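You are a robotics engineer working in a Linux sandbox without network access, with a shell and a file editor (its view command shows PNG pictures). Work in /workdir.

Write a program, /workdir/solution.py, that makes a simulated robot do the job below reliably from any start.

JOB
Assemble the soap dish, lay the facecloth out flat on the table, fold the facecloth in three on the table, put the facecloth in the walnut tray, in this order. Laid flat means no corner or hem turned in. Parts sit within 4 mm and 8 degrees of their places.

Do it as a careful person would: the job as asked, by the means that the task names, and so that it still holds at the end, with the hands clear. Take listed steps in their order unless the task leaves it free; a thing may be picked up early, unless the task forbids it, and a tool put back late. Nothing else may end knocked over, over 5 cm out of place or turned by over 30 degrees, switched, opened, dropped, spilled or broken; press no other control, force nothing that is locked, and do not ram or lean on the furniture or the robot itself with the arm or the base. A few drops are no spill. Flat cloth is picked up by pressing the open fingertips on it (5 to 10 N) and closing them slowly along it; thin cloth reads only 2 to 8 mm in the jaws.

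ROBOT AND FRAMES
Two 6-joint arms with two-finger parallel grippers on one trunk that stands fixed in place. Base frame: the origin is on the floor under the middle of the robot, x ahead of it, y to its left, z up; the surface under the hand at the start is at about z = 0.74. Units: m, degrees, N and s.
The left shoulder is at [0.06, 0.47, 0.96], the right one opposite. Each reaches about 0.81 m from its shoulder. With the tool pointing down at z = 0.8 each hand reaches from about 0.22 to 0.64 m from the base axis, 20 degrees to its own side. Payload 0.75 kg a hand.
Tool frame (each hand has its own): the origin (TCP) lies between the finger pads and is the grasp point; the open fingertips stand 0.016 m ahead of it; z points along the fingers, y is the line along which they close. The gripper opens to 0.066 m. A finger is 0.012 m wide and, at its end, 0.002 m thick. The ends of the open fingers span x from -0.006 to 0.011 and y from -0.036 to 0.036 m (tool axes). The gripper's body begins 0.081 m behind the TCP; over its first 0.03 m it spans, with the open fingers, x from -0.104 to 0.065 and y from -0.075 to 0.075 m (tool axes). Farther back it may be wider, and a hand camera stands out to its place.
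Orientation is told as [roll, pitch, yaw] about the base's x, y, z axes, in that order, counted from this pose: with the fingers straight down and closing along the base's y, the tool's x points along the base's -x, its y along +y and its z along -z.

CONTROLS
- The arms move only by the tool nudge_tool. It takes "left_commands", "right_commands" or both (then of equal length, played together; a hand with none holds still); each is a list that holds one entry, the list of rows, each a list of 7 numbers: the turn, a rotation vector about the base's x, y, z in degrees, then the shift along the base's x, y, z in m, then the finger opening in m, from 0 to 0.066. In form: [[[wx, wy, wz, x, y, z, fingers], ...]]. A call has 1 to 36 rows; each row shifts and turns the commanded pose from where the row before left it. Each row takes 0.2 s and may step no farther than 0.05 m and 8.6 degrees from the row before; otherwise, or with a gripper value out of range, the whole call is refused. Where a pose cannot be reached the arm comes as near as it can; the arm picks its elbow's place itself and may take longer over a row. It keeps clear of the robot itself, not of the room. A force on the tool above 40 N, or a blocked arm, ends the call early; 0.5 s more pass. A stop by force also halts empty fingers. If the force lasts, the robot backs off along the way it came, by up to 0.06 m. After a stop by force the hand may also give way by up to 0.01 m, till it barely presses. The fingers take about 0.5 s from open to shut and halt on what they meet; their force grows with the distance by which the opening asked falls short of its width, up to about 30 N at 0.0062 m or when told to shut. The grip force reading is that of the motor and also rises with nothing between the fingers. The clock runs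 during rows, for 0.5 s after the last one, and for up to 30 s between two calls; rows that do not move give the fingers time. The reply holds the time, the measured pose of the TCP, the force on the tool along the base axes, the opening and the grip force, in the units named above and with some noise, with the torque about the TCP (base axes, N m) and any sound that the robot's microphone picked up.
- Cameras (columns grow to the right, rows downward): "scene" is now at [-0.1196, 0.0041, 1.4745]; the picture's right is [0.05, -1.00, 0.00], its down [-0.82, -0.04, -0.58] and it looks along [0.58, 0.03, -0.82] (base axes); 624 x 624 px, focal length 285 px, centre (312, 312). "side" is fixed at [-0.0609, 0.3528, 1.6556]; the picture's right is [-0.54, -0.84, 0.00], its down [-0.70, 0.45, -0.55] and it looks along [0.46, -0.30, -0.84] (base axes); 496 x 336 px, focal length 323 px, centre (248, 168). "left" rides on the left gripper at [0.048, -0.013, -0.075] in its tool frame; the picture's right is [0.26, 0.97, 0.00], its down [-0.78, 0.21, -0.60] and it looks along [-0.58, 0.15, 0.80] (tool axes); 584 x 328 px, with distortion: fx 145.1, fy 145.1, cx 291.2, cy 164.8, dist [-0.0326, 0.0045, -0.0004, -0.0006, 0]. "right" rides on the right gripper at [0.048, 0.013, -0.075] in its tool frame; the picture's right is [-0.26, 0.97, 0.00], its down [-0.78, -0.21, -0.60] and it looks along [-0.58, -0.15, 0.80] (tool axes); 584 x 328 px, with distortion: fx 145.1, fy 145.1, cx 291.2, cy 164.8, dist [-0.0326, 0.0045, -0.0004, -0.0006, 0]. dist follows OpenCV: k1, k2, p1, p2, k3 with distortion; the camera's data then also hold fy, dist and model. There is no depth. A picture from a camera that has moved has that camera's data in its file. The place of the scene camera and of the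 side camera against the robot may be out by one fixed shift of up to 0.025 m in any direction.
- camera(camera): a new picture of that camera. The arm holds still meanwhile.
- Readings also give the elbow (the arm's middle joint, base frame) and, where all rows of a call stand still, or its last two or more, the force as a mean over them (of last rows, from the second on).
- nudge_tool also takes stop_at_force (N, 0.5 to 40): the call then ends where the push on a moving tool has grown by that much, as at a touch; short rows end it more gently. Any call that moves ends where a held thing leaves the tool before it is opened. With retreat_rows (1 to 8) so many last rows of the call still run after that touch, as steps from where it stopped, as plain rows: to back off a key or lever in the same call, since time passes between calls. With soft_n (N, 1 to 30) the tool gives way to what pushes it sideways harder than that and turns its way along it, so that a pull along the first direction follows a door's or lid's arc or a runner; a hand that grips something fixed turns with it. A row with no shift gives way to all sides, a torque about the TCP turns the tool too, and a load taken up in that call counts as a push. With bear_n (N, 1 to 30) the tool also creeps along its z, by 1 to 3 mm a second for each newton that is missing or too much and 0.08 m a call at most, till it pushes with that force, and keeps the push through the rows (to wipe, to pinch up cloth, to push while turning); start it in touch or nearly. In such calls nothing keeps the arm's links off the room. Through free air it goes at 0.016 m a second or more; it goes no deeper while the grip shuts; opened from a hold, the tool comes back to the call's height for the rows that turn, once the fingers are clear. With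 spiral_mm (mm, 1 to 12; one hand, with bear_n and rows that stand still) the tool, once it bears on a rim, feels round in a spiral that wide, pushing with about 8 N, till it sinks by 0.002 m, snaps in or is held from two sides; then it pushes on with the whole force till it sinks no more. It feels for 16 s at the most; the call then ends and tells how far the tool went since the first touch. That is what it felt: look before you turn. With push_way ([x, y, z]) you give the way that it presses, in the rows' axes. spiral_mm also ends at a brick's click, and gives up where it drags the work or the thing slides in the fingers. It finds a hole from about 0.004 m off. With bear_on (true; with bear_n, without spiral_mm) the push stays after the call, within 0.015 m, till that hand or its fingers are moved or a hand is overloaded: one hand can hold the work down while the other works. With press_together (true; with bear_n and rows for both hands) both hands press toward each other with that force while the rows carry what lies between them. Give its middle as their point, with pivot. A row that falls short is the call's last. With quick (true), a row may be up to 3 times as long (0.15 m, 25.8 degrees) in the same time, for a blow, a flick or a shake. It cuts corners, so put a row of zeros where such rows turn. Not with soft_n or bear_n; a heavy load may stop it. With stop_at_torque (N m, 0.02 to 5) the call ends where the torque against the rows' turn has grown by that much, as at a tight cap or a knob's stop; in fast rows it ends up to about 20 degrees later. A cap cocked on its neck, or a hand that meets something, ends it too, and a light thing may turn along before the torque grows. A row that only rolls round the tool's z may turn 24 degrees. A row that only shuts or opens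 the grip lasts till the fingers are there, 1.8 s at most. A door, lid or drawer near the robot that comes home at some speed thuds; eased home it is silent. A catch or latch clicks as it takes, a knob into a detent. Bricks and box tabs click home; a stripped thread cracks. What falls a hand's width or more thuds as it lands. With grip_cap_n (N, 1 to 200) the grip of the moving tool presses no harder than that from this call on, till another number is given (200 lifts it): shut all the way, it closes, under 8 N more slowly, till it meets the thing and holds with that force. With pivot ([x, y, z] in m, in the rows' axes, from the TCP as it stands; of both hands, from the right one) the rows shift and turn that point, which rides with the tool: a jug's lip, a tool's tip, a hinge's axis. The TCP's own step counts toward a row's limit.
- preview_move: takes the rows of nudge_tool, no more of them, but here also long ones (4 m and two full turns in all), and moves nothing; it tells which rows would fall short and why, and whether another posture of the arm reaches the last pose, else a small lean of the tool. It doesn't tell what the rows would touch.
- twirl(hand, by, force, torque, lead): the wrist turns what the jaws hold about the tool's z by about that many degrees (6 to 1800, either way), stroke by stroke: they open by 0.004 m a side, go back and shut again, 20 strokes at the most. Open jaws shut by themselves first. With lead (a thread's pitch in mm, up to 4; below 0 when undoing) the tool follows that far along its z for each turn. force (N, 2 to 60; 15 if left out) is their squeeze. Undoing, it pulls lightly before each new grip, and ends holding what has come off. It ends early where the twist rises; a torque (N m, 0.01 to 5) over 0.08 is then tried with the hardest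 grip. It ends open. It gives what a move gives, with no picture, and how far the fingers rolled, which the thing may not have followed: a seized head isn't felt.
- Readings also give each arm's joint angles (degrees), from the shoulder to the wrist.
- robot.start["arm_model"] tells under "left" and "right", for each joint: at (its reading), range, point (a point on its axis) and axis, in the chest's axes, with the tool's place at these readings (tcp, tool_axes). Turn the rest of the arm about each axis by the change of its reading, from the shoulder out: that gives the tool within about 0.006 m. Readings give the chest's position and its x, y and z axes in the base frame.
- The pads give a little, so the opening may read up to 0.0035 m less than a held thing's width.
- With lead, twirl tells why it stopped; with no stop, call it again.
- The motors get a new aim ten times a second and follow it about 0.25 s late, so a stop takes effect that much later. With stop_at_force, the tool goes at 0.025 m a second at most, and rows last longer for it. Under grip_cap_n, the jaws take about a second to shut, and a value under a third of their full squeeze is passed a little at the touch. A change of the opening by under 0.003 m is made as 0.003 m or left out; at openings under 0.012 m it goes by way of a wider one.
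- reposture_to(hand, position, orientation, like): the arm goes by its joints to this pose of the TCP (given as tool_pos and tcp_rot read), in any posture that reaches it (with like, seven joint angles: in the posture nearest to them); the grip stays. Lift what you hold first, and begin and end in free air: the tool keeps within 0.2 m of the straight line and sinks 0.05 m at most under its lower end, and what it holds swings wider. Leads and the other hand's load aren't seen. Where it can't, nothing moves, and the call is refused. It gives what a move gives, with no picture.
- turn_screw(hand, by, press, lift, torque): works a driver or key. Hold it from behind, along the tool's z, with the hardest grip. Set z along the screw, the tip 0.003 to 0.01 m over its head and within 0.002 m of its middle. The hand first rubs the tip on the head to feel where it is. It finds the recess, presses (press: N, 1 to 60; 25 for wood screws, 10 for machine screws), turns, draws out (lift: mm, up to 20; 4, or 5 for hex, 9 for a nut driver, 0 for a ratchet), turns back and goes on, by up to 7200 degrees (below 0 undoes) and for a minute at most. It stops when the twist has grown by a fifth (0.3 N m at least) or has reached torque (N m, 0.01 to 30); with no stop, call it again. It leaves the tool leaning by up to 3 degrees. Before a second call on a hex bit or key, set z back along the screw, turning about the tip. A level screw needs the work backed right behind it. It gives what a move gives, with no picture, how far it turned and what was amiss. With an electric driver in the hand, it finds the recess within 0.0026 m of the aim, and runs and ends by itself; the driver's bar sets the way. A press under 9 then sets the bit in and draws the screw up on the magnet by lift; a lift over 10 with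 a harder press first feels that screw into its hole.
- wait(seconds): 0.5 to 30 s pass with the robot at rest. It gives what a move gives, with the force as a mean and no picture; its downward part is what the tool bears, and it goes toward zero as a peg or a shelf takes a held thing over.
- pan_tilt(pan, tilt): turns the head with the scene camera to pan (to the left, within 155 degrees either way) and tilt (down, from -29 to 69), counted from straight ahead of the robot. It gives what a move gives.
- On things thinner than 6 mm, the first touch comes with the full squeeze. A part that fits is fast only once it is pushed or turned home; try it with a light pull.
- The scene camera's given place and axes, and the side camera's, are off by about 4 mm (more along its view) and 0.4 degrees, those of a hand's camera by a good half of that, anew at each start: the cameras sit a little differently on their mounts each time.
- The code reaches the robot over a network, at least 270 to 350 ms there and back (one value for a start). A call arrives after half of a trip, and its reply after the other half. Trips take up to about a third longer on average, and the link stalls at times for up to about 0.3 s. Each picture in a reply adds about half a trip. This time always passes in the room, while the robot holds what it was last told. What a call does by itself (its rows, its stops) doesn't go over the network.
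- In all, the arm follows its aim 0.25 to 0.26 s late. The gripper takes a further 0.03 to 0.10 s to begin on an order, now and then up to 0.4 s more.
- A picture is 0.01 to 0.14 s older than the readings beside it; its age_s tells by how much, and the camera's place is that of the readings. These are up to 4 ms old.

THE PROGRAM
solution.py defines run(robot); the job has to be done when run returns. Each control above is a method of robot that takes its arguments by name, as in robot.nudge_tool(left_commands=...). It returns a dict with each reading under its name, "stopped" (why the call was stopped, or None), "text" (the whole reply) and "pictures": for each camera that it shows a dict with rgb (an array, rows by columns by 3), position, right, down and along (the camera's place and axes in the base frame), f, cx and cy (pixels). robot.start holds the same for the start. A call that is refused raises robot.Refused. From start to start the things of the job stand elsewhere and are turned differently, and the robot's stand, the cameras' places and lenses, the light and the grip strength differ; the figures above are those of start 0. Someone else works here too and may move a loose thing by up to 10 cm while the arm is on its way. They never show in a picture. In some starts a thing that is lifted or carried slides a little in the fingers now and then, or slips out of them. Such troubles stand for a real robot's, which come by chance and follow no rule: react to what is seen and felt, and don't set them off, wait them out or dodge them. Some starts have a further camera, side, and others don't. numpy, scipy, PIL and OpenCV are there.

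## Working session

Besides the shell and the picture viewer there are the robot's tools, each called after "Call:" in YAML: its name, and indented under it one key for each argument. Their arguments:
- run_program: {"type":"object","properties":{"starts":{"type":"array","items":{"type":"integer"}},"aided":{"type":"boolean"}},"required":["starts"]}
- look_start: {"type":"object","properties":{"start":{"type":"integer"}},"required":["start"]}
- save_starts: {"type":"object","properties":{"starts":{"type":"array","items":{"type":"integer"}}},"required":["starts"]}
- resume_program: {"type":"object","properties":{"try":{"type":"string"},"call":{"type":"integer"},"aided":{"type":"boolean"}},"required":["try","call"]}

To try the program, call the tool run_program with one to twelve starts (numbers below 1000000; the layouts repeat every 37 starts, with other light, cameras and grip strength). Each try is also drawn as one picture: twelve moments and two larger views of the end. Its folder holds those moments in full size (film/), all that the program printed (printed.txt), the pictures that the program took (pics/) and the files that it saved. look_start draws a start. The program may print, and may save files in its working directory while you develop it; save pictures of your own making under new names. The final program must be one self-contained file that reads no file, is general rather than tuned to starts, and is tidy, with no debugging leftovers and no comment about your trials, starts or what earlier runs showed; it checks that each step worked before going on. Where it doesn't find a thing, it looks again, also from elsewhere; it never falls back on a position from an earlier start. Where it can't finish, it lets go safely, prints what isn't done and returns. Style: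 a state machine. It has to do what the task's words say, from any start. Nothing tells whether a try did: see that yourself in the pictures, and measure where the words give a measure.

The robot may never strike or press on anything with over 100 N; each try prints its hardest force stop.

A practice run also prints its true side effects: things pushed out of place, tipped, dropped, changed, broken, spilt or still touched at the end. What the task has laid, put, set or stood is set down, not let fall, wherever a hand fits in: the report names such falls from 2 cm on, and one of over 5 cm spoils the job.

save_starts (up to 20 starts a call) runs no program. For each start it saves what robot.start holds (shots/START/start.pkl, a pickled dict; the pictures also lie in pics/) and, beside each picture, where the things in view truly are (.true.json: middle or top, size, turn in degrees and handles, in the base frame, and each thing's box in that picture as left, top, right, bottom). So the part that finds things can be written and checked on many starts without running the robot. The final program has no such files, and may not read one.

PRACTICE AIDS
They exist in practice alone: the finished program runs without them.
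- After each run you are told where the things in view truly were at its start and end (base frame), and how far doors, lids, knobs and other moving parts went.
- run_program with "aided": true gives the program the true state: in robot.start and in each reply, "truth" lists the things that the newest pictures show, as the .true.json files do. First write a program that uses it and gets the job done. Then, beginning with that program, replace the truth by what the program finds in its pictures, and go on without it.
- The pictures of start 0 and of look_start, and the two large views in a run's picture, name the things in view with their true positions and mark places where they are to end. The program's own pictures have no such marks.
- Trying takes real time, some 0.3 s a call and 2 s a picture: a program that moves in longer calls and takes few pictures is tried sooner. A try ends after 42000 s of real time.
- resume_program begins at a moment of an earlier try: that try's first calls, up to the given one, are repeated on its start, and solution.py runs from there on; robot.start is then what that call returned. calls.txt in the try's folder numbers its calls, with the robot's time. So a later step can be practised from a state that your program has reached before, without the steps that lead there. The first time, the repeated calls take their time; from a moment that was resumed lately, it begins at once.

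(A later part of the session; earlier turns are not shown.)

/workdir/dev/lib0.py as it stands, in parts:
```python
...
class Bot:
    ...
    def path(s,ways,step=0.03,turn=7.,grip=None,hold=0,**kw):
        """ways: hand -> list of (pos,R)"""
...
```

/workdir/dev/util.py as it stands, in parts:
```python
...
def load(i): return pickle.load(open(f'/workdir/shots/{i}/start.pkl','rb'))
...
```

```bash
cd /workdir; cat dev/d_cloth.py dev/f_handle.py dev/g_spread.py dev/dbg.py dev/util.py; cat dev/t_things.py dev/t_out.py dev/sheet.py dev/t_rack.py
```

```text
from c_eyes import *  # JOIN

# ---------------------------------------------------------------- the cloth in a picture

LONG, SHORT = 0.32, 0.28
CLOTH_TOP = TABLE + 0.003


def cross(a, b):
    return a[..., 0] * b[..., 1] - a[..., 1] * b[..., 0]


class Tip:
    """A point of the cloth's outline where it turns: its place, its angle and the heading into the cloth."""

    def __init__(self, index, place, angle, inward, blunt):
        self.index, self.place, self.angle, self.inward, self.blunt = index, place, angle, inward, blunt

    def doubt(self):
        """Under 1 for what looks like a flat corner of the cloth."""
        return ((self.angle - 92) / 14) ** 2 + (max(self.blunt - 0.004, 0) / 0.003) ** 2


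class Outline:
    """The cloth's outline on a level, as points STEP apart that run round it against the clock."""
    STEP = 0.002

    def __init__(self, points):
        if cross(points, np.roll(points, -1, 0)).sum() < 0:
            points = points[::-1]
        points = np.vstack([points, points[:1]])
        run = np.r_[0, np.cumsum(np.linalg.norm(np.diff(points, axis=0), axis=1))]
        self.points = np.stack([np.interp(np.arange(0, run[-1], self.STEP), run, p) for p in points.T], 1)
        self.area = cross(self.points, np.roll(self.points, -1, 0)).sum() / 2

    def stretch(self, first, last):
        return self.points[np.arange(first, last + 1) % len(self.points)]

    def tips(self):
        ahead, back = (np.roll(self.points, k, 0) - self.points for k in (-12, 12))
        angles = np.degrees(np.arctan2(cross(ahead, back), (ahead * back).sum(1))) % 360
        tips = []
        for i in np.flatnonzero((angles == ndimage.minimum_filter1d(angles, 21, mode="wrap")) & (angles < 150)):
            lines = []
            for side in (self.stretch(i + 3, i + 17), self.stretch(i - 17, i - 3)):
                along = np.linalg.svd(side - side.mean(0))[2][0]
                lines.append((side.mean(0), along * np.sign(along @ (side.mean(0) - self.points[i]))))
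            (p, u), (q, v) = lines
            angle = np.degrees(np.arctan2(cross(u, v), u @ v)) % 360
            meet = p + u * cross(q - p, v) / max(cross(u, v), 0.1)
            blunt = np.linalg.norm(self.stretch(i - 5, i + 5) - meet, axis=1).min()
            place = meet if blunt < 0.006 else self.points[i]
            tips.append(Tip(i, place, angle, heading(u) + angle / 2, blunt))
        return tips

    def rectangle(self, along):
        """Its four sharpest tips, if it fills them: near left, far left, far right, near right, seen along a heading."""
        tips = sorted(sorted(self.tips(), key=Tip.doubt)[:4], key=lambda t: (along - t.inward) % 360)
        if len(tips) < 4:
            return None
        corners = np.array([t.place for t in tips])
        spanned = cross(corners[2] - corners[0], corners[1] - corners[3]) / 2
        return tips if abs(self.area / max(spanned, 1e-6) - 1) < 0.08 else None


def sides(tips):
    """The lengths of a rectangle's left, far, right and near side."""
    corners = np.array([t.place for t in tips])
    return np.linalg.norm(np.roll(corners, -1, 0) - corners, axis=1)


def greenness(view):
    """Near 0 on the table and under 0.2 on grey or white, but about 0.6 on the cloth."""
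    light = cv2.GaussianBlur(view.rgb, (0, 0), 0.5) / np.exp(view.wood @ np.linalg.inv(MIX)).astype(np.float32)
    return (light[..., 1] - light[..., 0]) / np.maximum(light[..., 1], 0.2)


def find_cloth(view, z=CLOTH_TOP):
    """The Outline of the largest patch of the cloth's colour on the table, or None."""
    green = greenness(view)
    x, y, _ = view.on_level(np.indices(green.shape)[::-1].reshape(2, -1).T, z).T.reshape(3, *green.shape)
    labels, count = ndimage.label((green > 0.38) & (x > 0.1) & (x < FARTHEST + 0.1) & (np.abs(y) < 0.8))
    sizes = np.bincount(labels.ravel())[1:]
    if not count or sizes.max() < 200:
        return None
    near = cv2.dilate(np.uint8(labels == 1 + np.argmax(sizes)), np.ones((7, 7), np.uint8))
    fine = cv2.resize(green * near, None, fx=4, fy=4, interpolation=cv2.INTER_CUBIC) > 0.25
    cells = max(cv2.findContours(np.uint8(fine), cv2.RETR_EXTERNAL, cv2.CHAIN_APPROX_NONE)[0], key=len)[:, 0]
    pixels = ndimage.gaussian_filter1d((cells + 0.5) / 4 - 0.5, 2.0, axis=0, mode="wrap")
    return Outline(view.on_level(pixels, z)[:, :2])


def find_leaflet(view):
    """The places on the table that the white leaflet at the back stands on or hides."""
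    plan = Plan((0.7, 0.0), 0.7, 0.01)
    light, red, yellow = np.moveaxis(view.sample(view.shades, plan.pixels(view, TABLE)) - view.wood, -1, 0)
    grid = plan.grid()
    labels, count = ndimage.label((light > -0.15) & (yellow < -0.3) & (red > -0.7) & (np.abs(grid[..., 0] - 0.75) < 0.2))
    sizes = np.bincount(labels.ravel())[1:]
    return grid[np.isin(labels, 1 + np.flatnonzero(sizes > 30))] if count else np.zeros((0, 2))
from e_base import *  # JOIN

PAD = np.array([0.0044, 0.0, FINGERTIP])    # the middle between the fingertips, in the tool's axes
DECK_FRONT, DECK_TOP = 0.195, 0.83
RIM = 0.008
PINCH_OPENING, PINCH_INSET = 0.04, 0.013
CORNERS = np.array([[-1, 1], [1, 1], [1, -1], [-1, -1]]) / 2      # near left, far left, far right, near right
SIGN = {"left": 1, "right": -1}


def hand_points(opening):
    """Points on the outside of the fingers and of the gripper's body, in the tool's axes."""
    rings = [((-0.002, 0.011), opening / 2 + 0.003, 0.016), ((-0.005, 0.011), opening / 2 + 0.009, 0.006),
             ((-0.008, 0.012), opening / 2 + 0.016, -0.004), ((-0.015, 0.015), opening / 2 + 0.028, -0.025),
             ((0.04, 0.065), 0.03, -0.07), ((-0.04, 0.04), 0.075, -0.081), ((-0.104, 0.065), 0.04, -0.081)]
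    return np.array([(x, sign * y, z) for xs, y, z in rings for x in xs for sign in (1, -1)])


def lean_of(tool):
    return float(np.degrees(np.arccos(np.clip(-tool[2, 2], -1, 1))))


def yaw_of(tool):
    """The yaw that the tool would have if it were set upright by the shortest way."""
    return heading(-(turn(lean_of(tool) * unit(np.cross(tool[:, 2], -UP))) @ tool)[:, 0])


def tips_at(hand, place, yaw):
    tool = reaching(hand, place + FINGERTIP * UP, yaw)
    return place - tool @ PAD, tool


class Handler(Station):
    """Knows where a hand fits, and pinches, carries and lets go of cloth."""

    def room(self, places):
        """How far places on the table are from the nearest tray."""
        return np.minimum(*(self.things[name].distance(places) for name in TRAYS))

    def leaflet_room(self, places):
        if not len(self.leaflet):
            return np.full(np.shape(places)[:-1], 1.0)
        return spatial.cKDTree(self.leaflet).query(np.asarray(places)[..., :2])[0]

    def fits(self, position, tool, opening, but=(), margin=0.004):
        """Whether a hand in this pose is clear of the deck, the leaflet, the trays and what is on the grey one."""
        points = position + hand_points(opening) @ tool.T
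        height = points[:, 2] - TABLE
        blocked = (points[:, 0] < DECK_FRONT) & (points[:, 2] < DECK_TOP)
        blocked |= self.leaflet_room(points) < 0.02 - 0.1 * height
        for name in self.things.keys() - but:
            thing = self.things[name]
            distance = thing.distance(points)
            over = distance < 0.003 if name != "walnut tray" else np.abs(distance + RIM / 2) < RIM / 2 + 0.003
            blocked |= over & (points[:, 2] < thing.top[2] + margin)
        return not blocked.any()

    def floor(self, place):
        return TRAY_FLOOR if self.things["walnut tray"].distance(place) < 0 else TABLE

    def pinch_pose(self, hand, tip, inset=PINCH_INSET):
        """The best pose for pinching up a tip of the cloth, with both fingertips level: (cost, pose or None)."""
        spot = tip.place + inset * way(tip.inward)
        spot = at(spot, self.floor(spot) + 0.003)
        outward = heading(spot - SHOULDER[hand])
        options = [(lean / 30) ** 2 + (skew / 30) ** 2 for skew in (0, 15, -15, 30, -30, 45, -45) for lean in range(0, 49, 4)]
        for k in np.argsort(options, kind="stable"):
            yaw = wrap(tip.inward - 90 + (0, 15, -15, 30, -30, 45, -45)[k // 13], 180)
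            tool = pointing(yaw, 4 * (k % 13), outward + wrap(yaw - outward, 180))
            position = spot - tool @ PAD
            if reachable(hand, position, tool) and self.fits(position, tool, PINCH_OPENING):
                return options[k], (position, tool)
        return np.inf, None

    def choose_place(self, width=SHORT):
        """The corners of a free place on the table for the flat cloth, where the hands reach them best."""
        own = CORNERS * [LONG + SHORT - width, width]
        rim = np.vstack([np.linspace(own[i - 1], own[i], 15, endpoint=False) for i in (1, 2, 3, 0)])
        centres = Plan((0.44, -0.06), 0.16, 0.005).grid().reshape(-1, 1, 2)
        shoulders = np.array([SHOULDER[h][:2] for h in ("left", "left", "right", "right")])
        best = (np.inf, None)
        for yaw in range(-21, 40, 3):
            places = centres + rim @ rot_z(yaw)[:2, :2].T
            corners = places[:, ::15]
            room = self.room(places).min(1)
            cost = np.linalg.norm(corners - shoulders, axis=2).max(1) - 2 * np.minimum(room, 0.04) - 6 * np.minimum(room, 0.02)
            cost += 10 * np.maximum(0.26 - corners[..., 0].min(1), 0) + 3 * np.maximum(corners[..., 0].max(1) - 0.63, 0)
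            cost += 3 * np.maximum(0.11 - self.leaflet_room(corners[:, 1:3]).min(1), 0)
            if cost.min() < best[0]:
                best = (cost.min(), corners[cost.argmin()])
        return best[1]

    def tips(self, hand):
        position, tool = self.arms.pose(hand)
        return position + tool @ PAD

    def holds(self, hand):
        return self.arms.width(hand) > 0.0012

    def pinch(self, tips, inset=PINCH_INSET):
        """Pinches up a tip of the cloth with each of these hands, if it is still there; whether all hold it."""
        poses = {h: self.pinch_pose(h, tip, inset)[1] for h, tip in tips.items()}
        self.travel({h: (p + 0.07 * UP, tool) for h, (p, tool) in poses.items()}, jaw=PINCH_OPENING)
        for hand, tip in tips.items():
            outline = find_cloth(self.eyes.look(hand), self.floor(tip.place) + 0.003)
            if outline is None or np.linalg.norm(outline.points - tip.place, axis=1).min() > 0.02:
                return False
            seen = min(outline.tips(), key=lambda t: np.linalg.norm(t.place - tip.place), default=tip)
            print("      seen", hand, (seen.place - tip.place).round(3), round(seen.angle), round(tip.angle))  # DEV
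            if np.linalg.norm(seen.place - tip.place) < 0.025:
                poses[hand] = (poses[hand][0] + at(seen.place - tip.place, 0), poses[hand][1])
        self.arms.go({h: (p + 0.03 * UP, tool) for h, (p, tool) in poses.items()}, step=0.02)
        self.arms.go({h: (p + 0.006 * UP, tool) for h, (p, tool) in poses.items()}, step=0.012)
        print("      off", *[(self.arms.position(h) - poses[h][0]).round(3) for h in poses], [round(lean_of(t)) for _, t in poses.values()])  # DEV
        return self.press_and_close(tips, PINCH_OPENING)

    def press_and_close(self, hands, opening):
        self.arms.jaws(hands, opening, 5, bear_n=7)
        closing = [[0.0] * 6 + [w] for w in np.r_[np.arange(opening - 0.005, 0.013, -0.005), 0.0, 0.0]]
        if not self.arms.send(dict.fromkeys(hands, closing), bear_n=7):
            self.arms.jaws(hands, 0.0, 2)
        print("      held", [self.arms.width(h) for h in hands])  # DEV
        return all(map(self.holds, hands))

    def carry(self, paths, **options):
        """paths: for each hand a list of (place of the fingertips, yaw). Whether all hands still hold the cloth."""
        paths = {h: [tips_at(h, *stop) for stop in path] for h, path in paths.items()}
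        if not self.arms.follow(paths, **options):
            print("      cut short:", self.arms.reply["stopped"], [l for l in self.arms.reply["text"].split("\n") if "reach" in l])  # DEV
        return all(map(self.holds, paths))

    def let_go(self, hands, opening=0.03):
        self.arms.jaws(hands, opening, 2)
        self.arms.go({h: (self.arms.position(h) + 0.08 * UP, self.arms.tool(h)) for h in hands}, step=0.015)
from f_handle import *  # JOIN

LOW = TABLE + 0.012
DRAG_HEIGHT = TABLE + 0.025
CLOTH_REACH = 0.68


def between(a, b, share):
    return a + share * (b - a)


class ClothWork(Handler):
    """Drags, spreads, folds and stows the cloth."""

    def look_at_cloth(self):
        self.travel(ASIDE)
        self.scene = self.eyes.look("scene")
        self.leaflet = find_leaflet(self.scene)
        return find_cloth(self.scene)

    def best_pair(self, outline, avoid):
        """The two tips that most likely are neighbouring corners which the hands can take: (cost, tips by hand)."""
        tips = [t for t in outline.tips() if t.doubt() < 6]
        costs = {(h, t): self.pinch_pose(h, t)[0] for h in HANDS for t in tips}
        best = (np.inf, None)
        for left in tips:
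            for right in tips:
                line = left.place - right.place
                span = np.linalg.norm(line)
                if 0.17 < span < LONG + 0.02 and abs(wrap(heading(line) - 90)) < 110:
                    cost = left.doubt() + right.doubt() + 0.5 * (costs["left", left] + costs["right", right])
                    cost += max(SHORT - 0.02 - span, 0) / 0.02 + 2.0 * (span > SHORT + 0.015) + abs(wrap(heading(line) - 90)) / 90
                    cost += abs(abs(wrap(left.inward - right.inward)) - 90) / 30
                    cost += 3.0 * all(np.linalg.norm(t.place - avoid, axis=1).min() < 0.08 for t in (left, right))
                    if cost < best[0]:
                        best = (cost, {"left": left, "right": right})
        return best

    def best_drag(self, outline, place):
        """The tip, the hand and the path by which the cloth is best drawn open toward a corner of its place."""
        best = (np.inf, None)
        for tip in outline.tips():
            for hand in HANDS:
                cost = min(tip.doubt(), 6) + 0.5 * self.pinch_pose(hand, tip)[0]
                for corner in between(place, place.mean(0), 0.15):
                    path = [tip.place, corner]
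                    via = between(place[1], place[2], 0.3) + 0.08 * unit(place[0] - place[1])
                    if self.things["grey tray"].distance(np.linspace(*path, 20)).min() < 0.12 and tip.place[1] > via[1] > corner[1]:
                        path.insert(1, via)
                    places = np.vstack([np.linspace(a, b, 12)[1:] for a, b in zip(path, path[1:])])
                    within = np.linalg.norm(places - SHOULDER[hand][:2], axis=1) < CLOTH_REACH
                    places = places[:np.argmin(np.r_[within, False])]
                    run = np.linalg.norm(places[-1] - tip.place) if len(places) else 0.0
                    if run > 0.05:
                        total = cost + (wrap(heading(places[0] - tip.place) - tip.inward - 180) / 45) ** 2 - 6 * run
                        if total < best[0]:
                            best = (total, (hand, tip, places))
        return best[1]

    def drag(self, hand, tip, places):
        if self.pinch({hand: tip}):
            start, yaw = self.tips(hand), yaw_of(self.arms.tool(hand))
            spin = np.clip(wrap(heading(places[-1] - places[max(len(places) - 4, 0)]) - tip.inward - 180), -45, 45)
            stops = [(at(start, self.height_over(start)), yaw)]
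            stops += [(at(p, self.height_over(p)), yaw + spin * k / len(places)) for k, p in enumerate(places) if k % 2]
            self.carry({hand: stops + [(at(places[-1], LOW), yaw + spin)]})
        self.let_go([hand])

    def height_over(self, place):
        """How high the fingertips pass over a place when they drag the cloth."""
        if self.things["grey tray"].distance(place) < 0.04:
            return TABLE + 0.08
        return DRAG_HEIGHT + 0.025 * (self.things["walnut tray"].distance(place) < 0.03)

    def spread(self, tips):
        """Lifts the cloth by two corners, lets it hang and lays it down toward the robot. Returns where they lie."""
        line = tips["left"].place - tips["right"].place
        width = LONG if np.linalg.norm(line) > SHORT + 0.015 else SHORT
        place = self.choose_place(width)
        if self.pinch(tips):
            along, across, near = unit(place[1] - place[0]), heading(place[0] - place[3]), between(place[0], place[3], 0.5)
            middle = between(tips["left"].place, tips["right"].place, 0.5)
            yaws = {h: yaw_of(self.arms.tool(h)) for h in HANDS}
            hang = LONG + SHORT - width - 0.02

            def stops(centre, z, share=1.0):
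                spin = share * wrap(across - heading(line))
                span = between(np.linalg.norm(line) - 0.03, width - 0.03, share)
                return {h: (at(centre + SIGN[h] * span / 2 * way(heading(line) + spin), z), np.clip(yaws[h] + spin, -75, 75))
                        for h in HANDS}

            top = near + (hang + 0.02) * along
            rise = [stops(middle, TABLE + 0.06, 0.0)]
            rise += [stops(between(middle, top, k), TABLE + between(0.06, hang + 0.04, k), k) for k in (0.33, 0.67, 1.0)]
            fall = [stops(near + hang * along, TABLE + hang), stops(near + 0.06 * along, TABLE + 0.045),
                    stops(near + 0.025 * along, LOW)]
            for leg in (rise, fall):
                self.carry({h: [stop[h] for stop in leg] for h in HANDS})
            print("      laid at", *[self.tips(h) for h in HANDS])  # DEV
        self.let_go(HANDS)
        return place[[0, 3]]

    def fold(self, tips, goals, floor):
        """Carries two corners of the cloth over to lie at two places."""
        held = self.pinch(tips)
        if held:
            paths = {}
            for hand, other in zip(HANDS, HANDS[::-1]):
                start, yaw = self.tips(hand)[:2], yaw_of(self.arms.tool(hand))
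                end = goals[hand] + 0.013 * unit(goals[other] - goals[hand]) - 0.025 * unit(goals[hand] - tips[hand].place)
                paths[hand] = [(at(between(start, end, share), floor + z), yaw)
                               for share, z in ((0.1, 0.035), (0.5, 0.08), (0.8, 0.04), (1.0, 0.012))]
            held = self.carry({h: path[:-1] for h, path in paths.items()}, step=0.02)
            held = self.carry({h: path[-1:] for h, path in paths.items()}, step=0.012)
            print("      off", *[(self.tips(h) - paths[h][-1][0]).round(3) for h in HANDS])  # DEV
        self.let_go(HANDS)
        return held
import pickle, numpy as np
np.set_printoptions(precision=3,suppress=True,linewidth=200)
class Dbg:
    """wraps the robot: saves each picture with readings and truth"""
    def __init__(s,robot):
        s.robot=robot; s.n=0; s.truth={}; s.start=robot.start; s.Refused=robot.Refused; s.tag=''; s.take(robot.start); s.r=robot.start; s.extra=lambda:{}
    def take(s,r):
        if 'left_tool_pos' in r: s.r=r
        for t in r.get('truth',[])[::-1]: s.truth[t['name']]=t
        return r
    def __getattr__(s,k):
        f=getattr(s.robot,k); return lambda **kw: s.take(f(**kw))
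    def camera(s,camera):
        r=s.take(s.robot.camera(camera=camera)); p=dict(r['pictures'][camera])
        p['reading']={k:v for k,v in s.r.items() if k not in('pictures','text','truth')}; p['truth']=dict(s.truth); p['cam']=camera; p['tag']=s.tag; p.update(s.extra())
        pickle.dump(p,open('p%03d_%s_%s.pkl'%(s.n,camera,s.tag),'wb')); s.n+=1
        return r
    def pic(s,cam,tag='',quiet=False):
        s.tag=tag; s.camera(cam); s.tag=''
        c=s.truth.get('facecloth')
        if c and not quiet: print('   pic',s.n-1,cam,tag,c['own_corners'],c['lies_open'],c['top_z'], {k:v for k,v in c.items() if k not in('own_corners','lies_open','top_z','name','corners','box','centre')})
    def corners(s): return np.array(s.truth['facecloth']['own_corners'])
    def show(s,tag,hs=('left','right')):
        r=s.r
        print('%-10s t=%.1f stop=%s'%(tag,r['t'],r['stopped']),*['| %s %s %s F%s w%s'%(h[0],r[h+'_tool_pos'],r[h+'_tcp_rot'],r[h+'_force'],r[h+'_grip_width']) for h in hs],*[l for l in r['text'].split('\n') if 'reach' in l or 'sound' in l])
import pickle, json, cv2, numpy as np
def load(i): return pickle.load(open(f'/workdir/shots/{i}/start.pkl','rb'))
def truth(i):
    d={}
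    for c in ['scene','side','left','right']:
        try: t=json.load(open(f'/workdir/shots/{i}/pics/000_{c}.true.json'))
        except Exception: continue
        for th in t['things']: d.setdefault(th['name'],th)
    return d
def project(p,P):
    P=np.asarray(P,float); d=P-np.asarray(p['position'])
    z=d@np.asarray(p['along']); x=d@np.asarray(p['right'])/z; y=d@np.asarray(p['down'])/z
    if 'dist' in p:
        k1,k2,p1,p2,k3=p['dist']; r2=x*x+y*y; g=1+k1*r2+k2*r2*r2+k3*r2**3
        x,y=x*g+2*p1*x*y+p2*(r2+2*x*x), y*g+p1*(r2+2*y*y)+2*p2*x*y
    return np.stack([p['f']*x+p['cx'],p.get('fy',p['f'])*y+p['cy']],-1)
def ortho(p,x0,x1,y0,y1,z,res):
    xs=np.arange(x1,x0,-res); ys=np.arange(y1,y0,-res)
    X,Y=np.meshgrid(xs,ys,indexing='ij')
    uv=project(p,np.stack([X,Y,np.full_like(X,z)],-1)).astype(np.float32)
    return cv2.remap(p['rgb'],uv[...,0]-0.5,uv[...,1]-0.5,cv2.INTER_CUBIC)
import sys,glob; sys.path.insert(0,'/workdir/dev')
from exp import *
from t_out import files
cols=int(sys.argv[3]) if len(sys.argv)>3 else 3
ims=[]
for f in files(sys.argv[1],sys.argv[2]):
    p=pickle.load(open(f,'rb')); v=view_of(p); k=2
    im=cv2.resize(p['rgb'],None,fx=k,fy=k,interpolation=cv2.INTER_CUBIC)
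    if len(sys.argv)<=4:
      for t in p['things'].values():
        pts=t.shape.outline((v.eye-t.foot)@t.axes)[0]
        for q in v.pixels(t.foot+pts@t.axes.T): cv2.circle(im,tuple(int(x) for x in np.clip((q+0.5)*k,-1e4,1e4)),1,(0,255,0),-1)
    if p['cam']!='scene': im=im[:,112*k:472*k]
    W=1500//cols; im=cv2.resize(im,(W,int(W*328/360)),interpolation=cv2.INTER_AREA)
    cv2.putText(im,f.split('/')[-2].split('start')[-1]+' '+f.split('/')[-1][1:-4],(5,15),0,0.45,(255,255,0),1); ims.append(im)
while len(ims)%cols: ims.append(np.zeros_like(ims[0]))
cv2.imwrite('/workdir/view/s.png',np.vstack([np.hstack(ims[i:i+cols]) for i in range(0,len(ims),cols)])[:,:,::-1]); print(len(ims))
import sys,glob; sys.path.insert(0,'/workdir/dev')
from exp import *
from d_cloth import *
from t_plan import planpic
def outpic(p,W,half=0.25,extra=None):
    v=view_of(p); o=find_cloth(v)
    centre=o.points.mean(0) if o is not None else (0.4,0)
    im=planpic(p,centre,half,2*half/W); plan=Plan(centre,half,2*half/W); n=len(im)-1
    px=lambda q:tuple(int(round(x)) for x in (n-plan.cells(q))[::-1])
    if o is not None:
        for q in o.points[::2]: cv2.circle(im,px(q),0,(255,0,0),-1)
        for t in o.tips():
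            cv2.line(im,px(t.place),px(t.place+0.02*way(t.inward)),(255,255,255),1)
            cv2.putText(im,'%d/%d'%(t.angle,t.blunt*1000),px(t.place-0.015*way(t.inward)+[0,0.015]),0,0.35,(0,0,160),1)
        cv2.putText(im,'a%.2f'%(o.area/0.0896),(5,30),0,0.45,(255,255,0),1)
        if extra: extra(im,o,px,p)
    im=im[:W,:W].copy(); return cv2.copyMakeBorder(im,0,W-im.shape[0],0,W-im.shape[1],0)
def files(run,pat):
    if run=='last': run=sorted(glob.glob('/workdir/runs/*'))[-1].split('/')[-1][:3]
    ds=[d for r in run.split(',') for d in sorted(glob.glob(f'/workdir/runs/{r}' + ('' if '_' in r else '*')))]
    return [f for d in ds for f in sorted({f for q in pat.split(',') for f in glob.glob(f'{d}/p{q}.pkl')})]
def main(extra=None):
    pat=sys.argv[2] if len(sys.argv)>2 else '*scene_?*'; cols=int(sys.argv[3]) if len(sys.argv)>3 else 4
    half=float(sys.argv[4]) if len(sys.argv)>4 else 0.25
    W=min(1500//cols,600); ims=[]
    for f in files(sys.argv[1],pat):
        p=pickle.load(open(f,'rb'))
        if 'mounts' not in p: continue
        im=outpic(p,W,half,extra)
        cv2.putText(im,f.split('/')[-2].split('start')[-1]+' '+f.split('/')[-1][1:-4],(5,15),0,0.45,(255,255,0),1); ims.append(im)
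    while len(ims)%cols: ims.append(np.zeros_like(ims[0]))
    cv2.imwrite('/workdir/view/s.png',np.vstack([np.hstack(ims[i:i+cols]) for i in range(0,len(ims),cols)])[:,:,::-1]); print(len(ims))
if __name__=='__main__': main()
import sys,glob,pickle,cv2,numpy as np
sys.path.insert(0,'/workdir/dev'); from util import project
run=sys.argv[1]; pat=sys.argv[2] if len(sys.argv)>2 else '*'
cols=int(sys.argv[3]) if len(sys.argv)>3 else 4
if run=='last': run=sorted(glob.glob('/workdir/runs/*'))[-1].split('/')[-1][:3]
ds=[d for r in run.split(",") for d in sorted(glob.glob(f"/workdir/runs/{r}" + ("" if "_" in r else "*")))]
fs=[f for d in ds for f in sorted({f for q in pat.split(',') for f in glob.glob(f'{d}/p{q}.pkl')})]
W=1500//cols if cols>2 else 600; H=int(W*0.7)
ims=[]
for f in fs:
    p=pickle.load(open(f,'rb')); im=p['rgb']
    if p['cam']=='scene':
        c=p['truth'].get('facecloth'); u,v=project(p,c['centre'] if c else [0.47,0.0,0.82]).astype(int); k=p['f']/285; w=int(110*k); h=int(77*k); u=np.clip(u,w,624-w); v=np.clip(v,h,624-h)
        im=im[v-h:v+h,u-w:u+w]
    elif p['cam']!='side': im=im[:,58:526]
    im=cv2.resize(im,(W,H),interpolation=cv2.INTER_CUBIC)
    cv2.putText(im,f.split('/')[-2].split('start')[-1]+' '+f.split('/')[-1][1:-4],(5,15),0,0.45,(255,255,0),1); ims.append(im)
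while len(ims)%cols: ims.append(np.zeros_like(ims[0]))
cv2.imwrite('/workdir/view/s.png',np.vstack([np.hstack(ims[i:i+cols]) for i in range(0,len(ims),cols)])[:,:,::-1])
print(ds,len(fs))
import sys,glob; sys.path.insert(0,'/workdir/dev')
from exp import *
from t_out import files
NAMES=dict(dish='china soap dish',rack='bamboo soap rack',soap='pink rose soap')
for f in files(sys.argv[1],sys.argv[2]):
    p=pickle.load(open(f,'rb')); v=view_of(p); n=sys.argv[3]
    s=DishWork.__new__(DishWork); s.things=p['things']; T=p['truth'][NAMES[n]]
    w=p['reading']['left_grip_width']
    off=s.things['dish'].foot+[0,0,.009]-p['truth'][NAMES['dish']]['centre']
    c=lambda t:((t.foot+t.top)/2-off-T['centre'])*1000
    if w<0.06:
        q,t=match(v,s.things[n],IN_THE_FINGERS)
        print(f[-20:],'held',c(t).round(1),'before',c(s.things[n]).round(1),'tilt %.1f/%d q %.2f'%(t.tilt,T['tilt'],q))
    else:
        t=s.recognise(v,n)
        if t: print(f[-20:],'free',c(t).round(1),'tilt %.1f/%d'%(t.tilt,T['tilt']))
```

```bash
cd /workdir; ls runs | tail -30; find runs -iname '*log*' | head; for s in runs/029_*; do echo $s; grep -v '^$' $s/printed.txt | grep -E '^(True|False)' | cut -c1-200 | awk '!a[$0]++'; done
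```

```text
016_start0
016_start1
016_start11
016_start3
016_start4
016_start5
017_start11
018_start11
019_start0
020_start3
021_start5
022_start11
023_start5
024_start0
025_start0
025_start11
026_start0
026_start11
026_start18
026_start6
027_start11
027_start6
028_start1
028_start6
029_start18
029_start2
029_start27
029_start34
029_start36
029_start8
runs/005_start4/log.pkl
runs/027_start6/log.pkl
runs/005_start6/log.pkl
runs/027_start11/log.pkl
runs/029_start18
True ['rack', 'soap'] 60.5 rack true [-12.  99.   1.] 0.0 0 seen [-12.6 100.2  -0.2] | soap true [-23. 187.   3.] 0.0 0 seen [-23.7 188.2  -0.2]
True ['soap'] 101.8 rack true [-1.  0.  7.] -1.0 0 seen [-0.6  0.5  6.5] | soap true [-23. 188.   3.] -1.0 0 seen [-23.8 189.8  -0. ]
True ['soap'] 166.2 rack true [-1.  0.  7.] -1.0 0 seen [-0.7 -0.2  5.7] | soap true [-2.  1. 30.] 0.0 0 seen [-2.4  1.2 26.2]
True ['soap'] 186.9 rack true [ 0. -1.  7.] -1.0 0 seen [-0.5 -0.3  5.8] | soap true [ 1. -5. 30.] 0.0 0 seen [ 0.8 -4.6 25.8]
True ['rack', 'soap'] 220.8 rack true [ 0. -1.  7.] -1.0 0 seen [-1.6  8.3  6. ] | soap true [ 0. -2. 30.] 0.0 0 seen [-1.2  7.6 25.9]
True ['rack', 'soap'] 261.1 rack true [  2. -14.  15.] 0.0 16 seen [  2.3 -15.7  13.2] | soap true [-3. 58. 12.] 1.0 25 seen [-2.4 54.8  8. ]
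runs/029_start2
True ['rack', 'soap'] 55.4 rack true [ 14. 115.   1.] 5.0 0 seen [ 14.1 115.2   0.5] | soap true [ -6. 188.   3.] 0.0 0 seen [ -6.1 188.3   0.5]
True ['rack', 'soap'] 134.6 rack true [-3.  1.  7.] 0.0 0 seen [-3.   0.7  5.6] | soap true [ -6. 190.   3.] 0.0 0 seen [ -6.2 189.7  -0. ]
True ['soap'] 193.6 rack true [-1.  1.  7.] 0.0 0 seen [-1.4  0.9  6. ] | soap true [ -6. 192.   3.] 0.0 0 seen [ -6.3 191.8  -0. ]
True [] 231.1 rack true [-1.  1.  7.] 0.0 0 seen [-1.6  0.5  5.7] | soap true [-1.  0. 30.] 0.0 0 seen [-1.2 -0.3 25.7]
runs/029_start27
True ['rack', 'soap'] 55.4 rack true [ -7. 100.   1.] 0.0 0 seen [-9.3 99.4  1. ] | soap true [-14. 187.   3.] 0.0 0 seen [-17.3 187.5   1. ]
True ['soap'] 97.3 rack true [-1.  1.  7.] 0.0 0 seen [-0.7  0.9  5.5] | soap true [-14. 188.   3.] -1.0 0 seen [-16.6 188.5  -0. ]
True ['soap'] 164.6 rack true [-1.  1.  7.] 0.0 0 seen [-0.7  0.6  5.2] | soap true [ 0. -4. 30.] 0.0 0 seen [ 0.3 -3.9 25.7]
True [] 212.7 rack true [-1.  1.  7.] 0.0 0 seen [-0.8  0.3  5.4] | soap true [ 0.  0. 30.] 0.0 0 seen [ 0.1  0.4 25.8]
runs/029_start34
True ['rack', 'soap'] 56.8 rack true [ 9. 99.  1.] 0.0 0 seen [ 8.7 99.9  0.5] | soap true [-15. 181.   3.] 2.0 0 seen [-15.6 181.6   0.5]
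True ['soap'] 140.5 rack true [ 1. -1.  7.] 0.0 0 seen [ 1.6 -0.7  5.4] | soap true [-16. 184.   3.] 2.0 0 seen [-16.6 185.5   0.1]
True [] 180.1 rack true [ 1. -1.  7.] 0.0 0 seen [ 1.4 -0.7  5.6] | soap true [ 1. -1. 30.] -1.0 0 seen [ 1.2 -0.8 25.6]
runs/029_start36
True ['rack', 'soap'] 55.2 rack true [ -4. 100.   1.] 0.0 0 seen [ -4.4 100.3   0. ] | soap true [ 13. 174.   3.] -9.0 0 seen [ 11.6 175.3   0. ]
True ['soap'] 95.6 rack true [-1.  0.  7.] 0.0 0 seen [-1.   0.8  6.9] | soap true [ 13. 177.   3.] -9.0 0 seen [ 11.7 178.6  -0. ]
True [] 147.6 rack true [-1.  1.  7.] 0.0 0 seen [-1.1  0.8  5.9] | soap true [-1. -1. 30.] 1.0 0 seen [ 0. -0. 26.]
runs/029_start8
True ['rack', 'soap'] 55.9 rack true [  8. 100.   1.] 0.0 0 seen [  7.5 100.4   0.9] | soap true [ 15. 188.   3.] 0.0 0 seen [ 15.7 188.9   0.9]
True ['rack', 'soap'] 98.3 rack true [2. 0. 7.] 0.0 0 seen [-6.4  0.9  5.7] | soap true [ 15. 191.   3.] -1.0 0 seen [  8.8 192.9  -0. ]
True ['rack', 'soap'] 139.8 rack true [ 6. -1. 13.] 0.0 12 seen [ 5.5  1.3 10.7] | soap true [ 14. 196.   3.] -1.0 0 seen [ 15.1 197.4  -0.3]
True ['soap'] 223.0 rack true [-3.  1.  7.] 0.0 0 seen [-2.1  0.6  5.2] | soap true [ 14. 199.   3.] -1.0 0 seen [ 16.8 201.   -0. ]
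True ['soap'] 264.6 rack true [-3.  1.  7.] 0.0 0 seen [-2.1  0.5  5.2] | soap true [-4.  1. 30.] 0.0 0 seen [-3.2  1.3 25.8]
True ['soap'] 312.9 rack true [-3.  1.  7.] 0.0 0 seen [-2.1  0.5  5.5] | soap true [-4.  1. 30.] 0.0 0 seen [-3.3  1.5 26. ]
```

```bash
cd /workdir; cat > /tmp/a.py <<'E'
import sys,pickle; sys.path.insert(0,'dev')
from exp import *
for r in ('027_start6','027_start11'):
    L=pickle.load(open(f'runs/{r}/log.pkl','rb')); print(r,len(L),L[0].keys())
    for j in (0,1,2,4):
        print(' joint',j)
        rows=[]
        for l in L:
            if l['hand']!='left' or not l['settle']: continue
            rows.append((l['run'][j],l['goal'][j]-l['q0'][j],l['q1'][j]-l['goal'][j],l['t0'][j],l['t1'][j],l['rise'][j],l['fall'][j],l['width']))
        rows=np.array(rows)
        if j in(1,2): print(rows[:28].round(2))
E
python3 /tmp/a.py
```

```text
027_start6 31 dict_keys(['hand', 'q0', 't0', 'q1', 't1', 'goal', 'run', 'settle', 'rise', 'fall', 'width'])
 joint 0
 joint 1
[[ 53.47  38.94  -0.08  -0.94  -1.23  -1.42   2.6    0.07]
 [-10.25 -10.25   0.42  -1.23   2.65  -1.27   2.6    0.07]
 [  4.04   4.04  -0.26   2.65  -2.07  -1.27   2.64   0.07]
 [  2.71   2.71  -0.44  -2.07  -1.51  -1.75   2.64   0.07]
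 [ -5.01  -5.01   0.32  -2.28   3.46  -1.55   2.64   0.06]
 [ 14.36  14.36   0.29   3.46  -1.73  -1.55   3.12   0.06]
 [  0.51   0.51   0.09  -1.73  -2.21  -1.7    3.12   0.06]
 [  1.03   1.03  -0.19  -2.21  -2.    -1.7    3.12   0.06]
 [  1.01   1.01   0.06  -2.    -1.25  -1.94   3.12   0.06]
 [ -3.8   -3.8   -0.21  -1.25   1.95  -1.46   3.12   0.06]
 [ -1.17  -1.17   0.11   3.52   3.26  -1.46   2.82   0.07]
 [-19.38 -19.38  -1.01   3.26   1.96  -1.46   3.17   0.07]
 [  6.96   6.96  -0.37   1.96  -1.47  -1.46   2.69   0.07]
 [  3.52   3.52   0.05  -1.47  -1.47  -1.46   2.69   0.07]
 [ -7.46  -7.46  -0.02  -2.63  -0.2   -1.47   2.69   0.  ]
 [ 23.24  23.24   0.43   2.8   -1.4   -1.47   2.72   0.07]
 [-25.56 -25.56   0.03  -1.4    2.65  -1.41   2.72   0.07]
 [  5.22   5.22  -0.2    2.65  -1.55  -1.41   2.66   0.07]
 [  6.13   6.13   0.01  -1.55  -1.75  -1.53   2.66   0.07]
 [  3.25   3.25  -0.12  -1.75  -1.63  -1.7    2.66   0.07]
 [ -7.49  -7.49   0.32  -1.72   3.2   -1.65   2.66   0.05]
 [ 20.85  20.85   0.94   3.2   -0.88  -1.65   3.1    0.05]
 [ -0.82  -0.82   0.4   -0.88   3.22  -1.17   3.1    0.05]
 [ -0.6   -0.6    0.08   3.22   3.54  -1.17   3.2    0.05]
 [  0.44   0.44  -0.34   3.54  -1.34  -1.17   3.2    0.05]
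 [ -2.11  -2.11   0.01   3.55   3.09  -1.17   3.3    0.07]]
 joint 2
[[-36.43  -5.83   0.59   1.56   2.02  -1.55   1.72   0.07]
 [ 17.43  17.43   0.11   2.02  -1.46  -1.55   1.96   0.07]
 [  0.71   0.71   0.08  -1.46  -1.5   -1.48   1.96   0.07]
 [  0.07   0.07   0.2   -1.5   -1.77  -1.48   1.96   0.07]
 [ -0.72  -0.72  -0.9   -1.95   2.32  -1.48   1.96   0.06]
 [-24.91 -24.91   0.14   2.32   2.08  -1.48   1.96   0.06]
 [  0.06   0.06  -0.2    2.08   0.6   -1.48   2.05   0.06]
 [  0.27   0.27   0.11   0.6   -1.6   -1.48   2.05   0.06]
 [ -1.57  -1.57  -0.65  -1.6    2.36  -1.48   2.05   0.06]
 [  9.55   9.55   0.52   2.36  -1.79  -1.48   2.3    0.06]
 [  0.72   0.72   0.94   2.42  -0.83  -1.73   2.3    0.07]
 [ 32.18  32.18  -0.12  -0.83  -1.17  -1.73   2.3    0.07]
 [  1.04   1.04   0.27  -1.17  -1.34  -1.28   2.3    0.07]
 [ -0.12  -0.12  -0.02  -1.34   0.95  -1.33   2.3    0.07]
 [ -0.92  -0.92  -1.26  -0.83  -0.75  -1.33   2.3    0.  ]
 [-30.45 -30.45  -0.22   2.61   1.88  -1.33   2.3    0.07]
 [ 29.53  29.53  -0.32   1.88  -1.19  -1.33   1.97   0.07]
 [  5.     5.    -0.17  -1.19  -1.9   -1.22   1.97   0.07]
 [  1.2    1.2    0.34  -1.9   -1.88  -1.7    1.97   0.07]
 [ -0.28  -0.28  -0.28  -1.88   0.94  -1.84   1.97   0.07]
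 [ -0.97  -0.97  -0.8    0.86   2.22  -1.84   1.97   0.05]
 [-35.75 -35.75  -0.33   2.22   2.18  -1.84   2.17   0.05]
 [  1.41   1.41   0.91   2.18  -1.38  -1.84   2.17   0.05]
 [  0.57   0.57  -0.12  -1.38  -1.33  -1.48   2.17   0.05]
 [  0.09   0.09   0.25  -1.33  -1.52  -1.48   2.17   0.05]
 [  0.68   0.68   0.45   2.51  -0.84  -1.48   2.17   0.07]]
 joint 4
027_start11 24 dict_keys(['hand', 'q0', 't0', 'q1', 't1', 'goal', 'run', 'settle', 'rise', 'fall', 'width'])
 joint 0
 joint 1
[[ 36.34  24.73   0.38  -0.83  -1.41  -1.31   2.28   0.07]
 [ -2.37  -2.37  -0.59  -1.41   2.08  -1.39   2.28   0.07]
 [  7.38   7.38   0.19   2.08  -1.74  -1.39   2.12   0.07]
 [  2.53   2.53  -0.27  -1.74  -1.69  -1.67   2.12   0.07]
 [ -5.88  -5.88   0.47  -1.16   2.58  -1.69   2.12   0.06]
 [  3.68   3.68   0.43   2.58  -0.9   -1.69   2.49   0.06]
 [  0.48   0.48   0.03  -0.9   -1.35  -1.21   2.49   0.06]
 [  1.29   1.29  -0.14  -1.35  -1.73  -1.21   2.49   0.06]
 [  1.     1.     0.03  -1.73  -1.49  -1.63   2.49   0.06]
 [ -2.7   -2.7   -0.11  -1.49   1.18  -1.52   2.49   0.06]
 [ -1.15  -1.15  -0.08   2.67   2.74  -1.52   2.19   0.07]
 [-12.81 -12.81  -0.21   2.74   1.7   -1.52   2.63   0.07]
 [  7.48   7.48  -0.35   1.7   -1.23  -1.52   2.15   0.07]
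 [  4.11   4.11  -0.14  -1.23  -1.49  -1.29   2.15   0.07]
 [ -9.25  -9.25  -0.47  -1.65   2.45  -1.45   2.15   0.05]
 [ 13.75  13.75   0.38   2.45  -0.53  -1.45   2.39   0.05]
 [  0.71   0.71   0.51  -0.53  -1.11  -0.97   2.39   0.05]
 [  0.61   0.61  -0.23  -1.11  -1.35  -0.97   2.39   0.05]
 [  0.68   0.68  -0.12  -1.35  -2.66  -0.97   2.39   0.05]
 [ -2.94  -2.94  -0.2    2.41   2.65  -0.97   2.4    0.07]]
 joint 2
[[-13.34  19.33   0.31   1.84   1.21  -1.69   1.59   0.07]
 [  2.85   2.85   0.68   1.21  -1.29  -1.69   1.29   0.07]
 [ -2.59  -2.59  -0.41  -1.29   1.01  -1.37   1.29   0.07]
 [  0.6    0.6    0.49   1.01  -1.15  -1.37   1.07   0.07]
 [ -0.76  -0.76  -0.16   0.38   1.83  -1.37   1.07   0.06]
 [ -6.08  -6.08   0.27   1.83   1.92  -1.37   1.07   0.06]
 [  0.13   0.13   0.14   1.92  -1.22  -1.37   1.55   0.06]
 [  0.1    0.1    0.12  -1.22  -1.58  -1.37   1.55   0.06]
 [ -1.41  -1.41  -0.4   -1.58   1.78  -1.37   1.55   0.06]
 [  7.55   7.55   0.1    1.78  -1.33  -1.37   1.73   0.06]
 [ -0.31  -0.31  -0.03   1.96   1.22  -1.34   1.73   0.07]
 [ 19.98  19.98   0.02   1.22  -1.5   -1.34   1.73   0.07]
 [  1.43   1.43   0.02  -1.5   -1.16  -1.46   1.73   0.07]
 [  0.19   0.19  -0.04  -1.16  -1.23  -1.22   1.73   0.07]
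 [ -1.11  -1.11   0.13  -0.16   1.86  -1.22   1.73   0.05]
 [-20.58 -20.58   0.17   1.86   2.33  -1.22   1.84   0.05]
 [ -0.28  -0.28  -0.24   2.33   1.42  -1.22   2.24   0.05]
 [ -0.12  -0.12  -0.02   1.42   1.36  -1.22   2.24   0.05]
 [  0.34   0.34  -0.15   1.36  -2.4   -1.22   2.24   0.05]
 [  0.24   0.24   0.33   2.    -0.88  -1.22   2.24   0.07]]
 joint 4
```

```bash
cd /workdir; ls runs/029_start8 | head -100 | tr '\n' ' '; python3 dev/t_things.py 029_start8 '00[0-3]*,017*,018*,02[5-7]*' 3 raw
```

```text
calls.txt film film.png p000_scene_.pkl p001_left_.pkl p002_right_.pkl p003_left_.pkl p004_right_.pkl p005_left_.pkl p006_right_.pkl p007_scene_.pkl p008_left_dish.pkl p009_left_rack.pkl p010_left_rack.pkl p011_left_rack.pkl p012_left_rack.pkl p013_left_rack.pkl p014_left_rack.pkl p015_left_rack.pkl p016_left_rack.pkl p017_left_dish.pkl p018_left_rack.pkl p019_left_rack.pkl p020_left_rack.pkl p021_left_rack.pkl p022_left_rack.pkl p023_left_rack.pkl p024_left_rack.pkl p025_left_rack.pkl p026_left_dish.pkl p027_left_rack.pkl p028_left_rack.pkl p029_left_rack.pkl p030_left_rack.pkl p031_left_rack.pkl p032_left_rack.pkl p033_left_rack.pkl p034_left_rack.pkl p035_left_rack.pkl p036_left_rack.pkl p037_left_rack.pkl p038_left_rack.pkl p039_left_rack.pkl p040_left_rack.pkl p041_left_rack.pkl p042_left_rack.pkl p043_left_rack.pkl p044_left_rack.pkl p045_left_dish.pkl p046_left_soap.pkl p047_left_soap.pkl p048_left_soap.pkl p049_left_soap.pkl p050_left_soap.pkl p051_left_soap.pkl p052_left_soap.pkl p053_left_soap.pkl p054_left_dish.pkl p055_left_soap.pkl p056_left_soap.pkl p057_left_soap.pkl p058_left_soap.pkl p059_left_soap.pkl p060_left_soap.pkl p061_left_soap.pkl p062_left_soap.pkl p063_left_soap.pkl p064_left_soap.pkl p065_left_soap.pkl p066_left_dish.pkl p067_left_soap.pkl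 p068_left_soap.pkl p069_left_soap.pkl p070_left_soap.pkl p071_left_soap.pkl p072_left_soap.pkl p073_left_soap.pkl pics printed.txt solution.py Traceback (most recent call last):
  File "/workdir/dev/t_things.py", line 7, in <module>
    p=pickle.load(open(f,'rb')); v=view_of(p); k=2
                                   ~~~~~~~^^^
  File "/workdir/dev/exp.py", line 21, in view_of
    class A: offsets=p['offsets']
  File "/workdir/dev/exp.py", line 21, in A
    class A: offsets=p['offsets']
                     ~^^^^^^^^^^^
KeyError: 'offsets'
```

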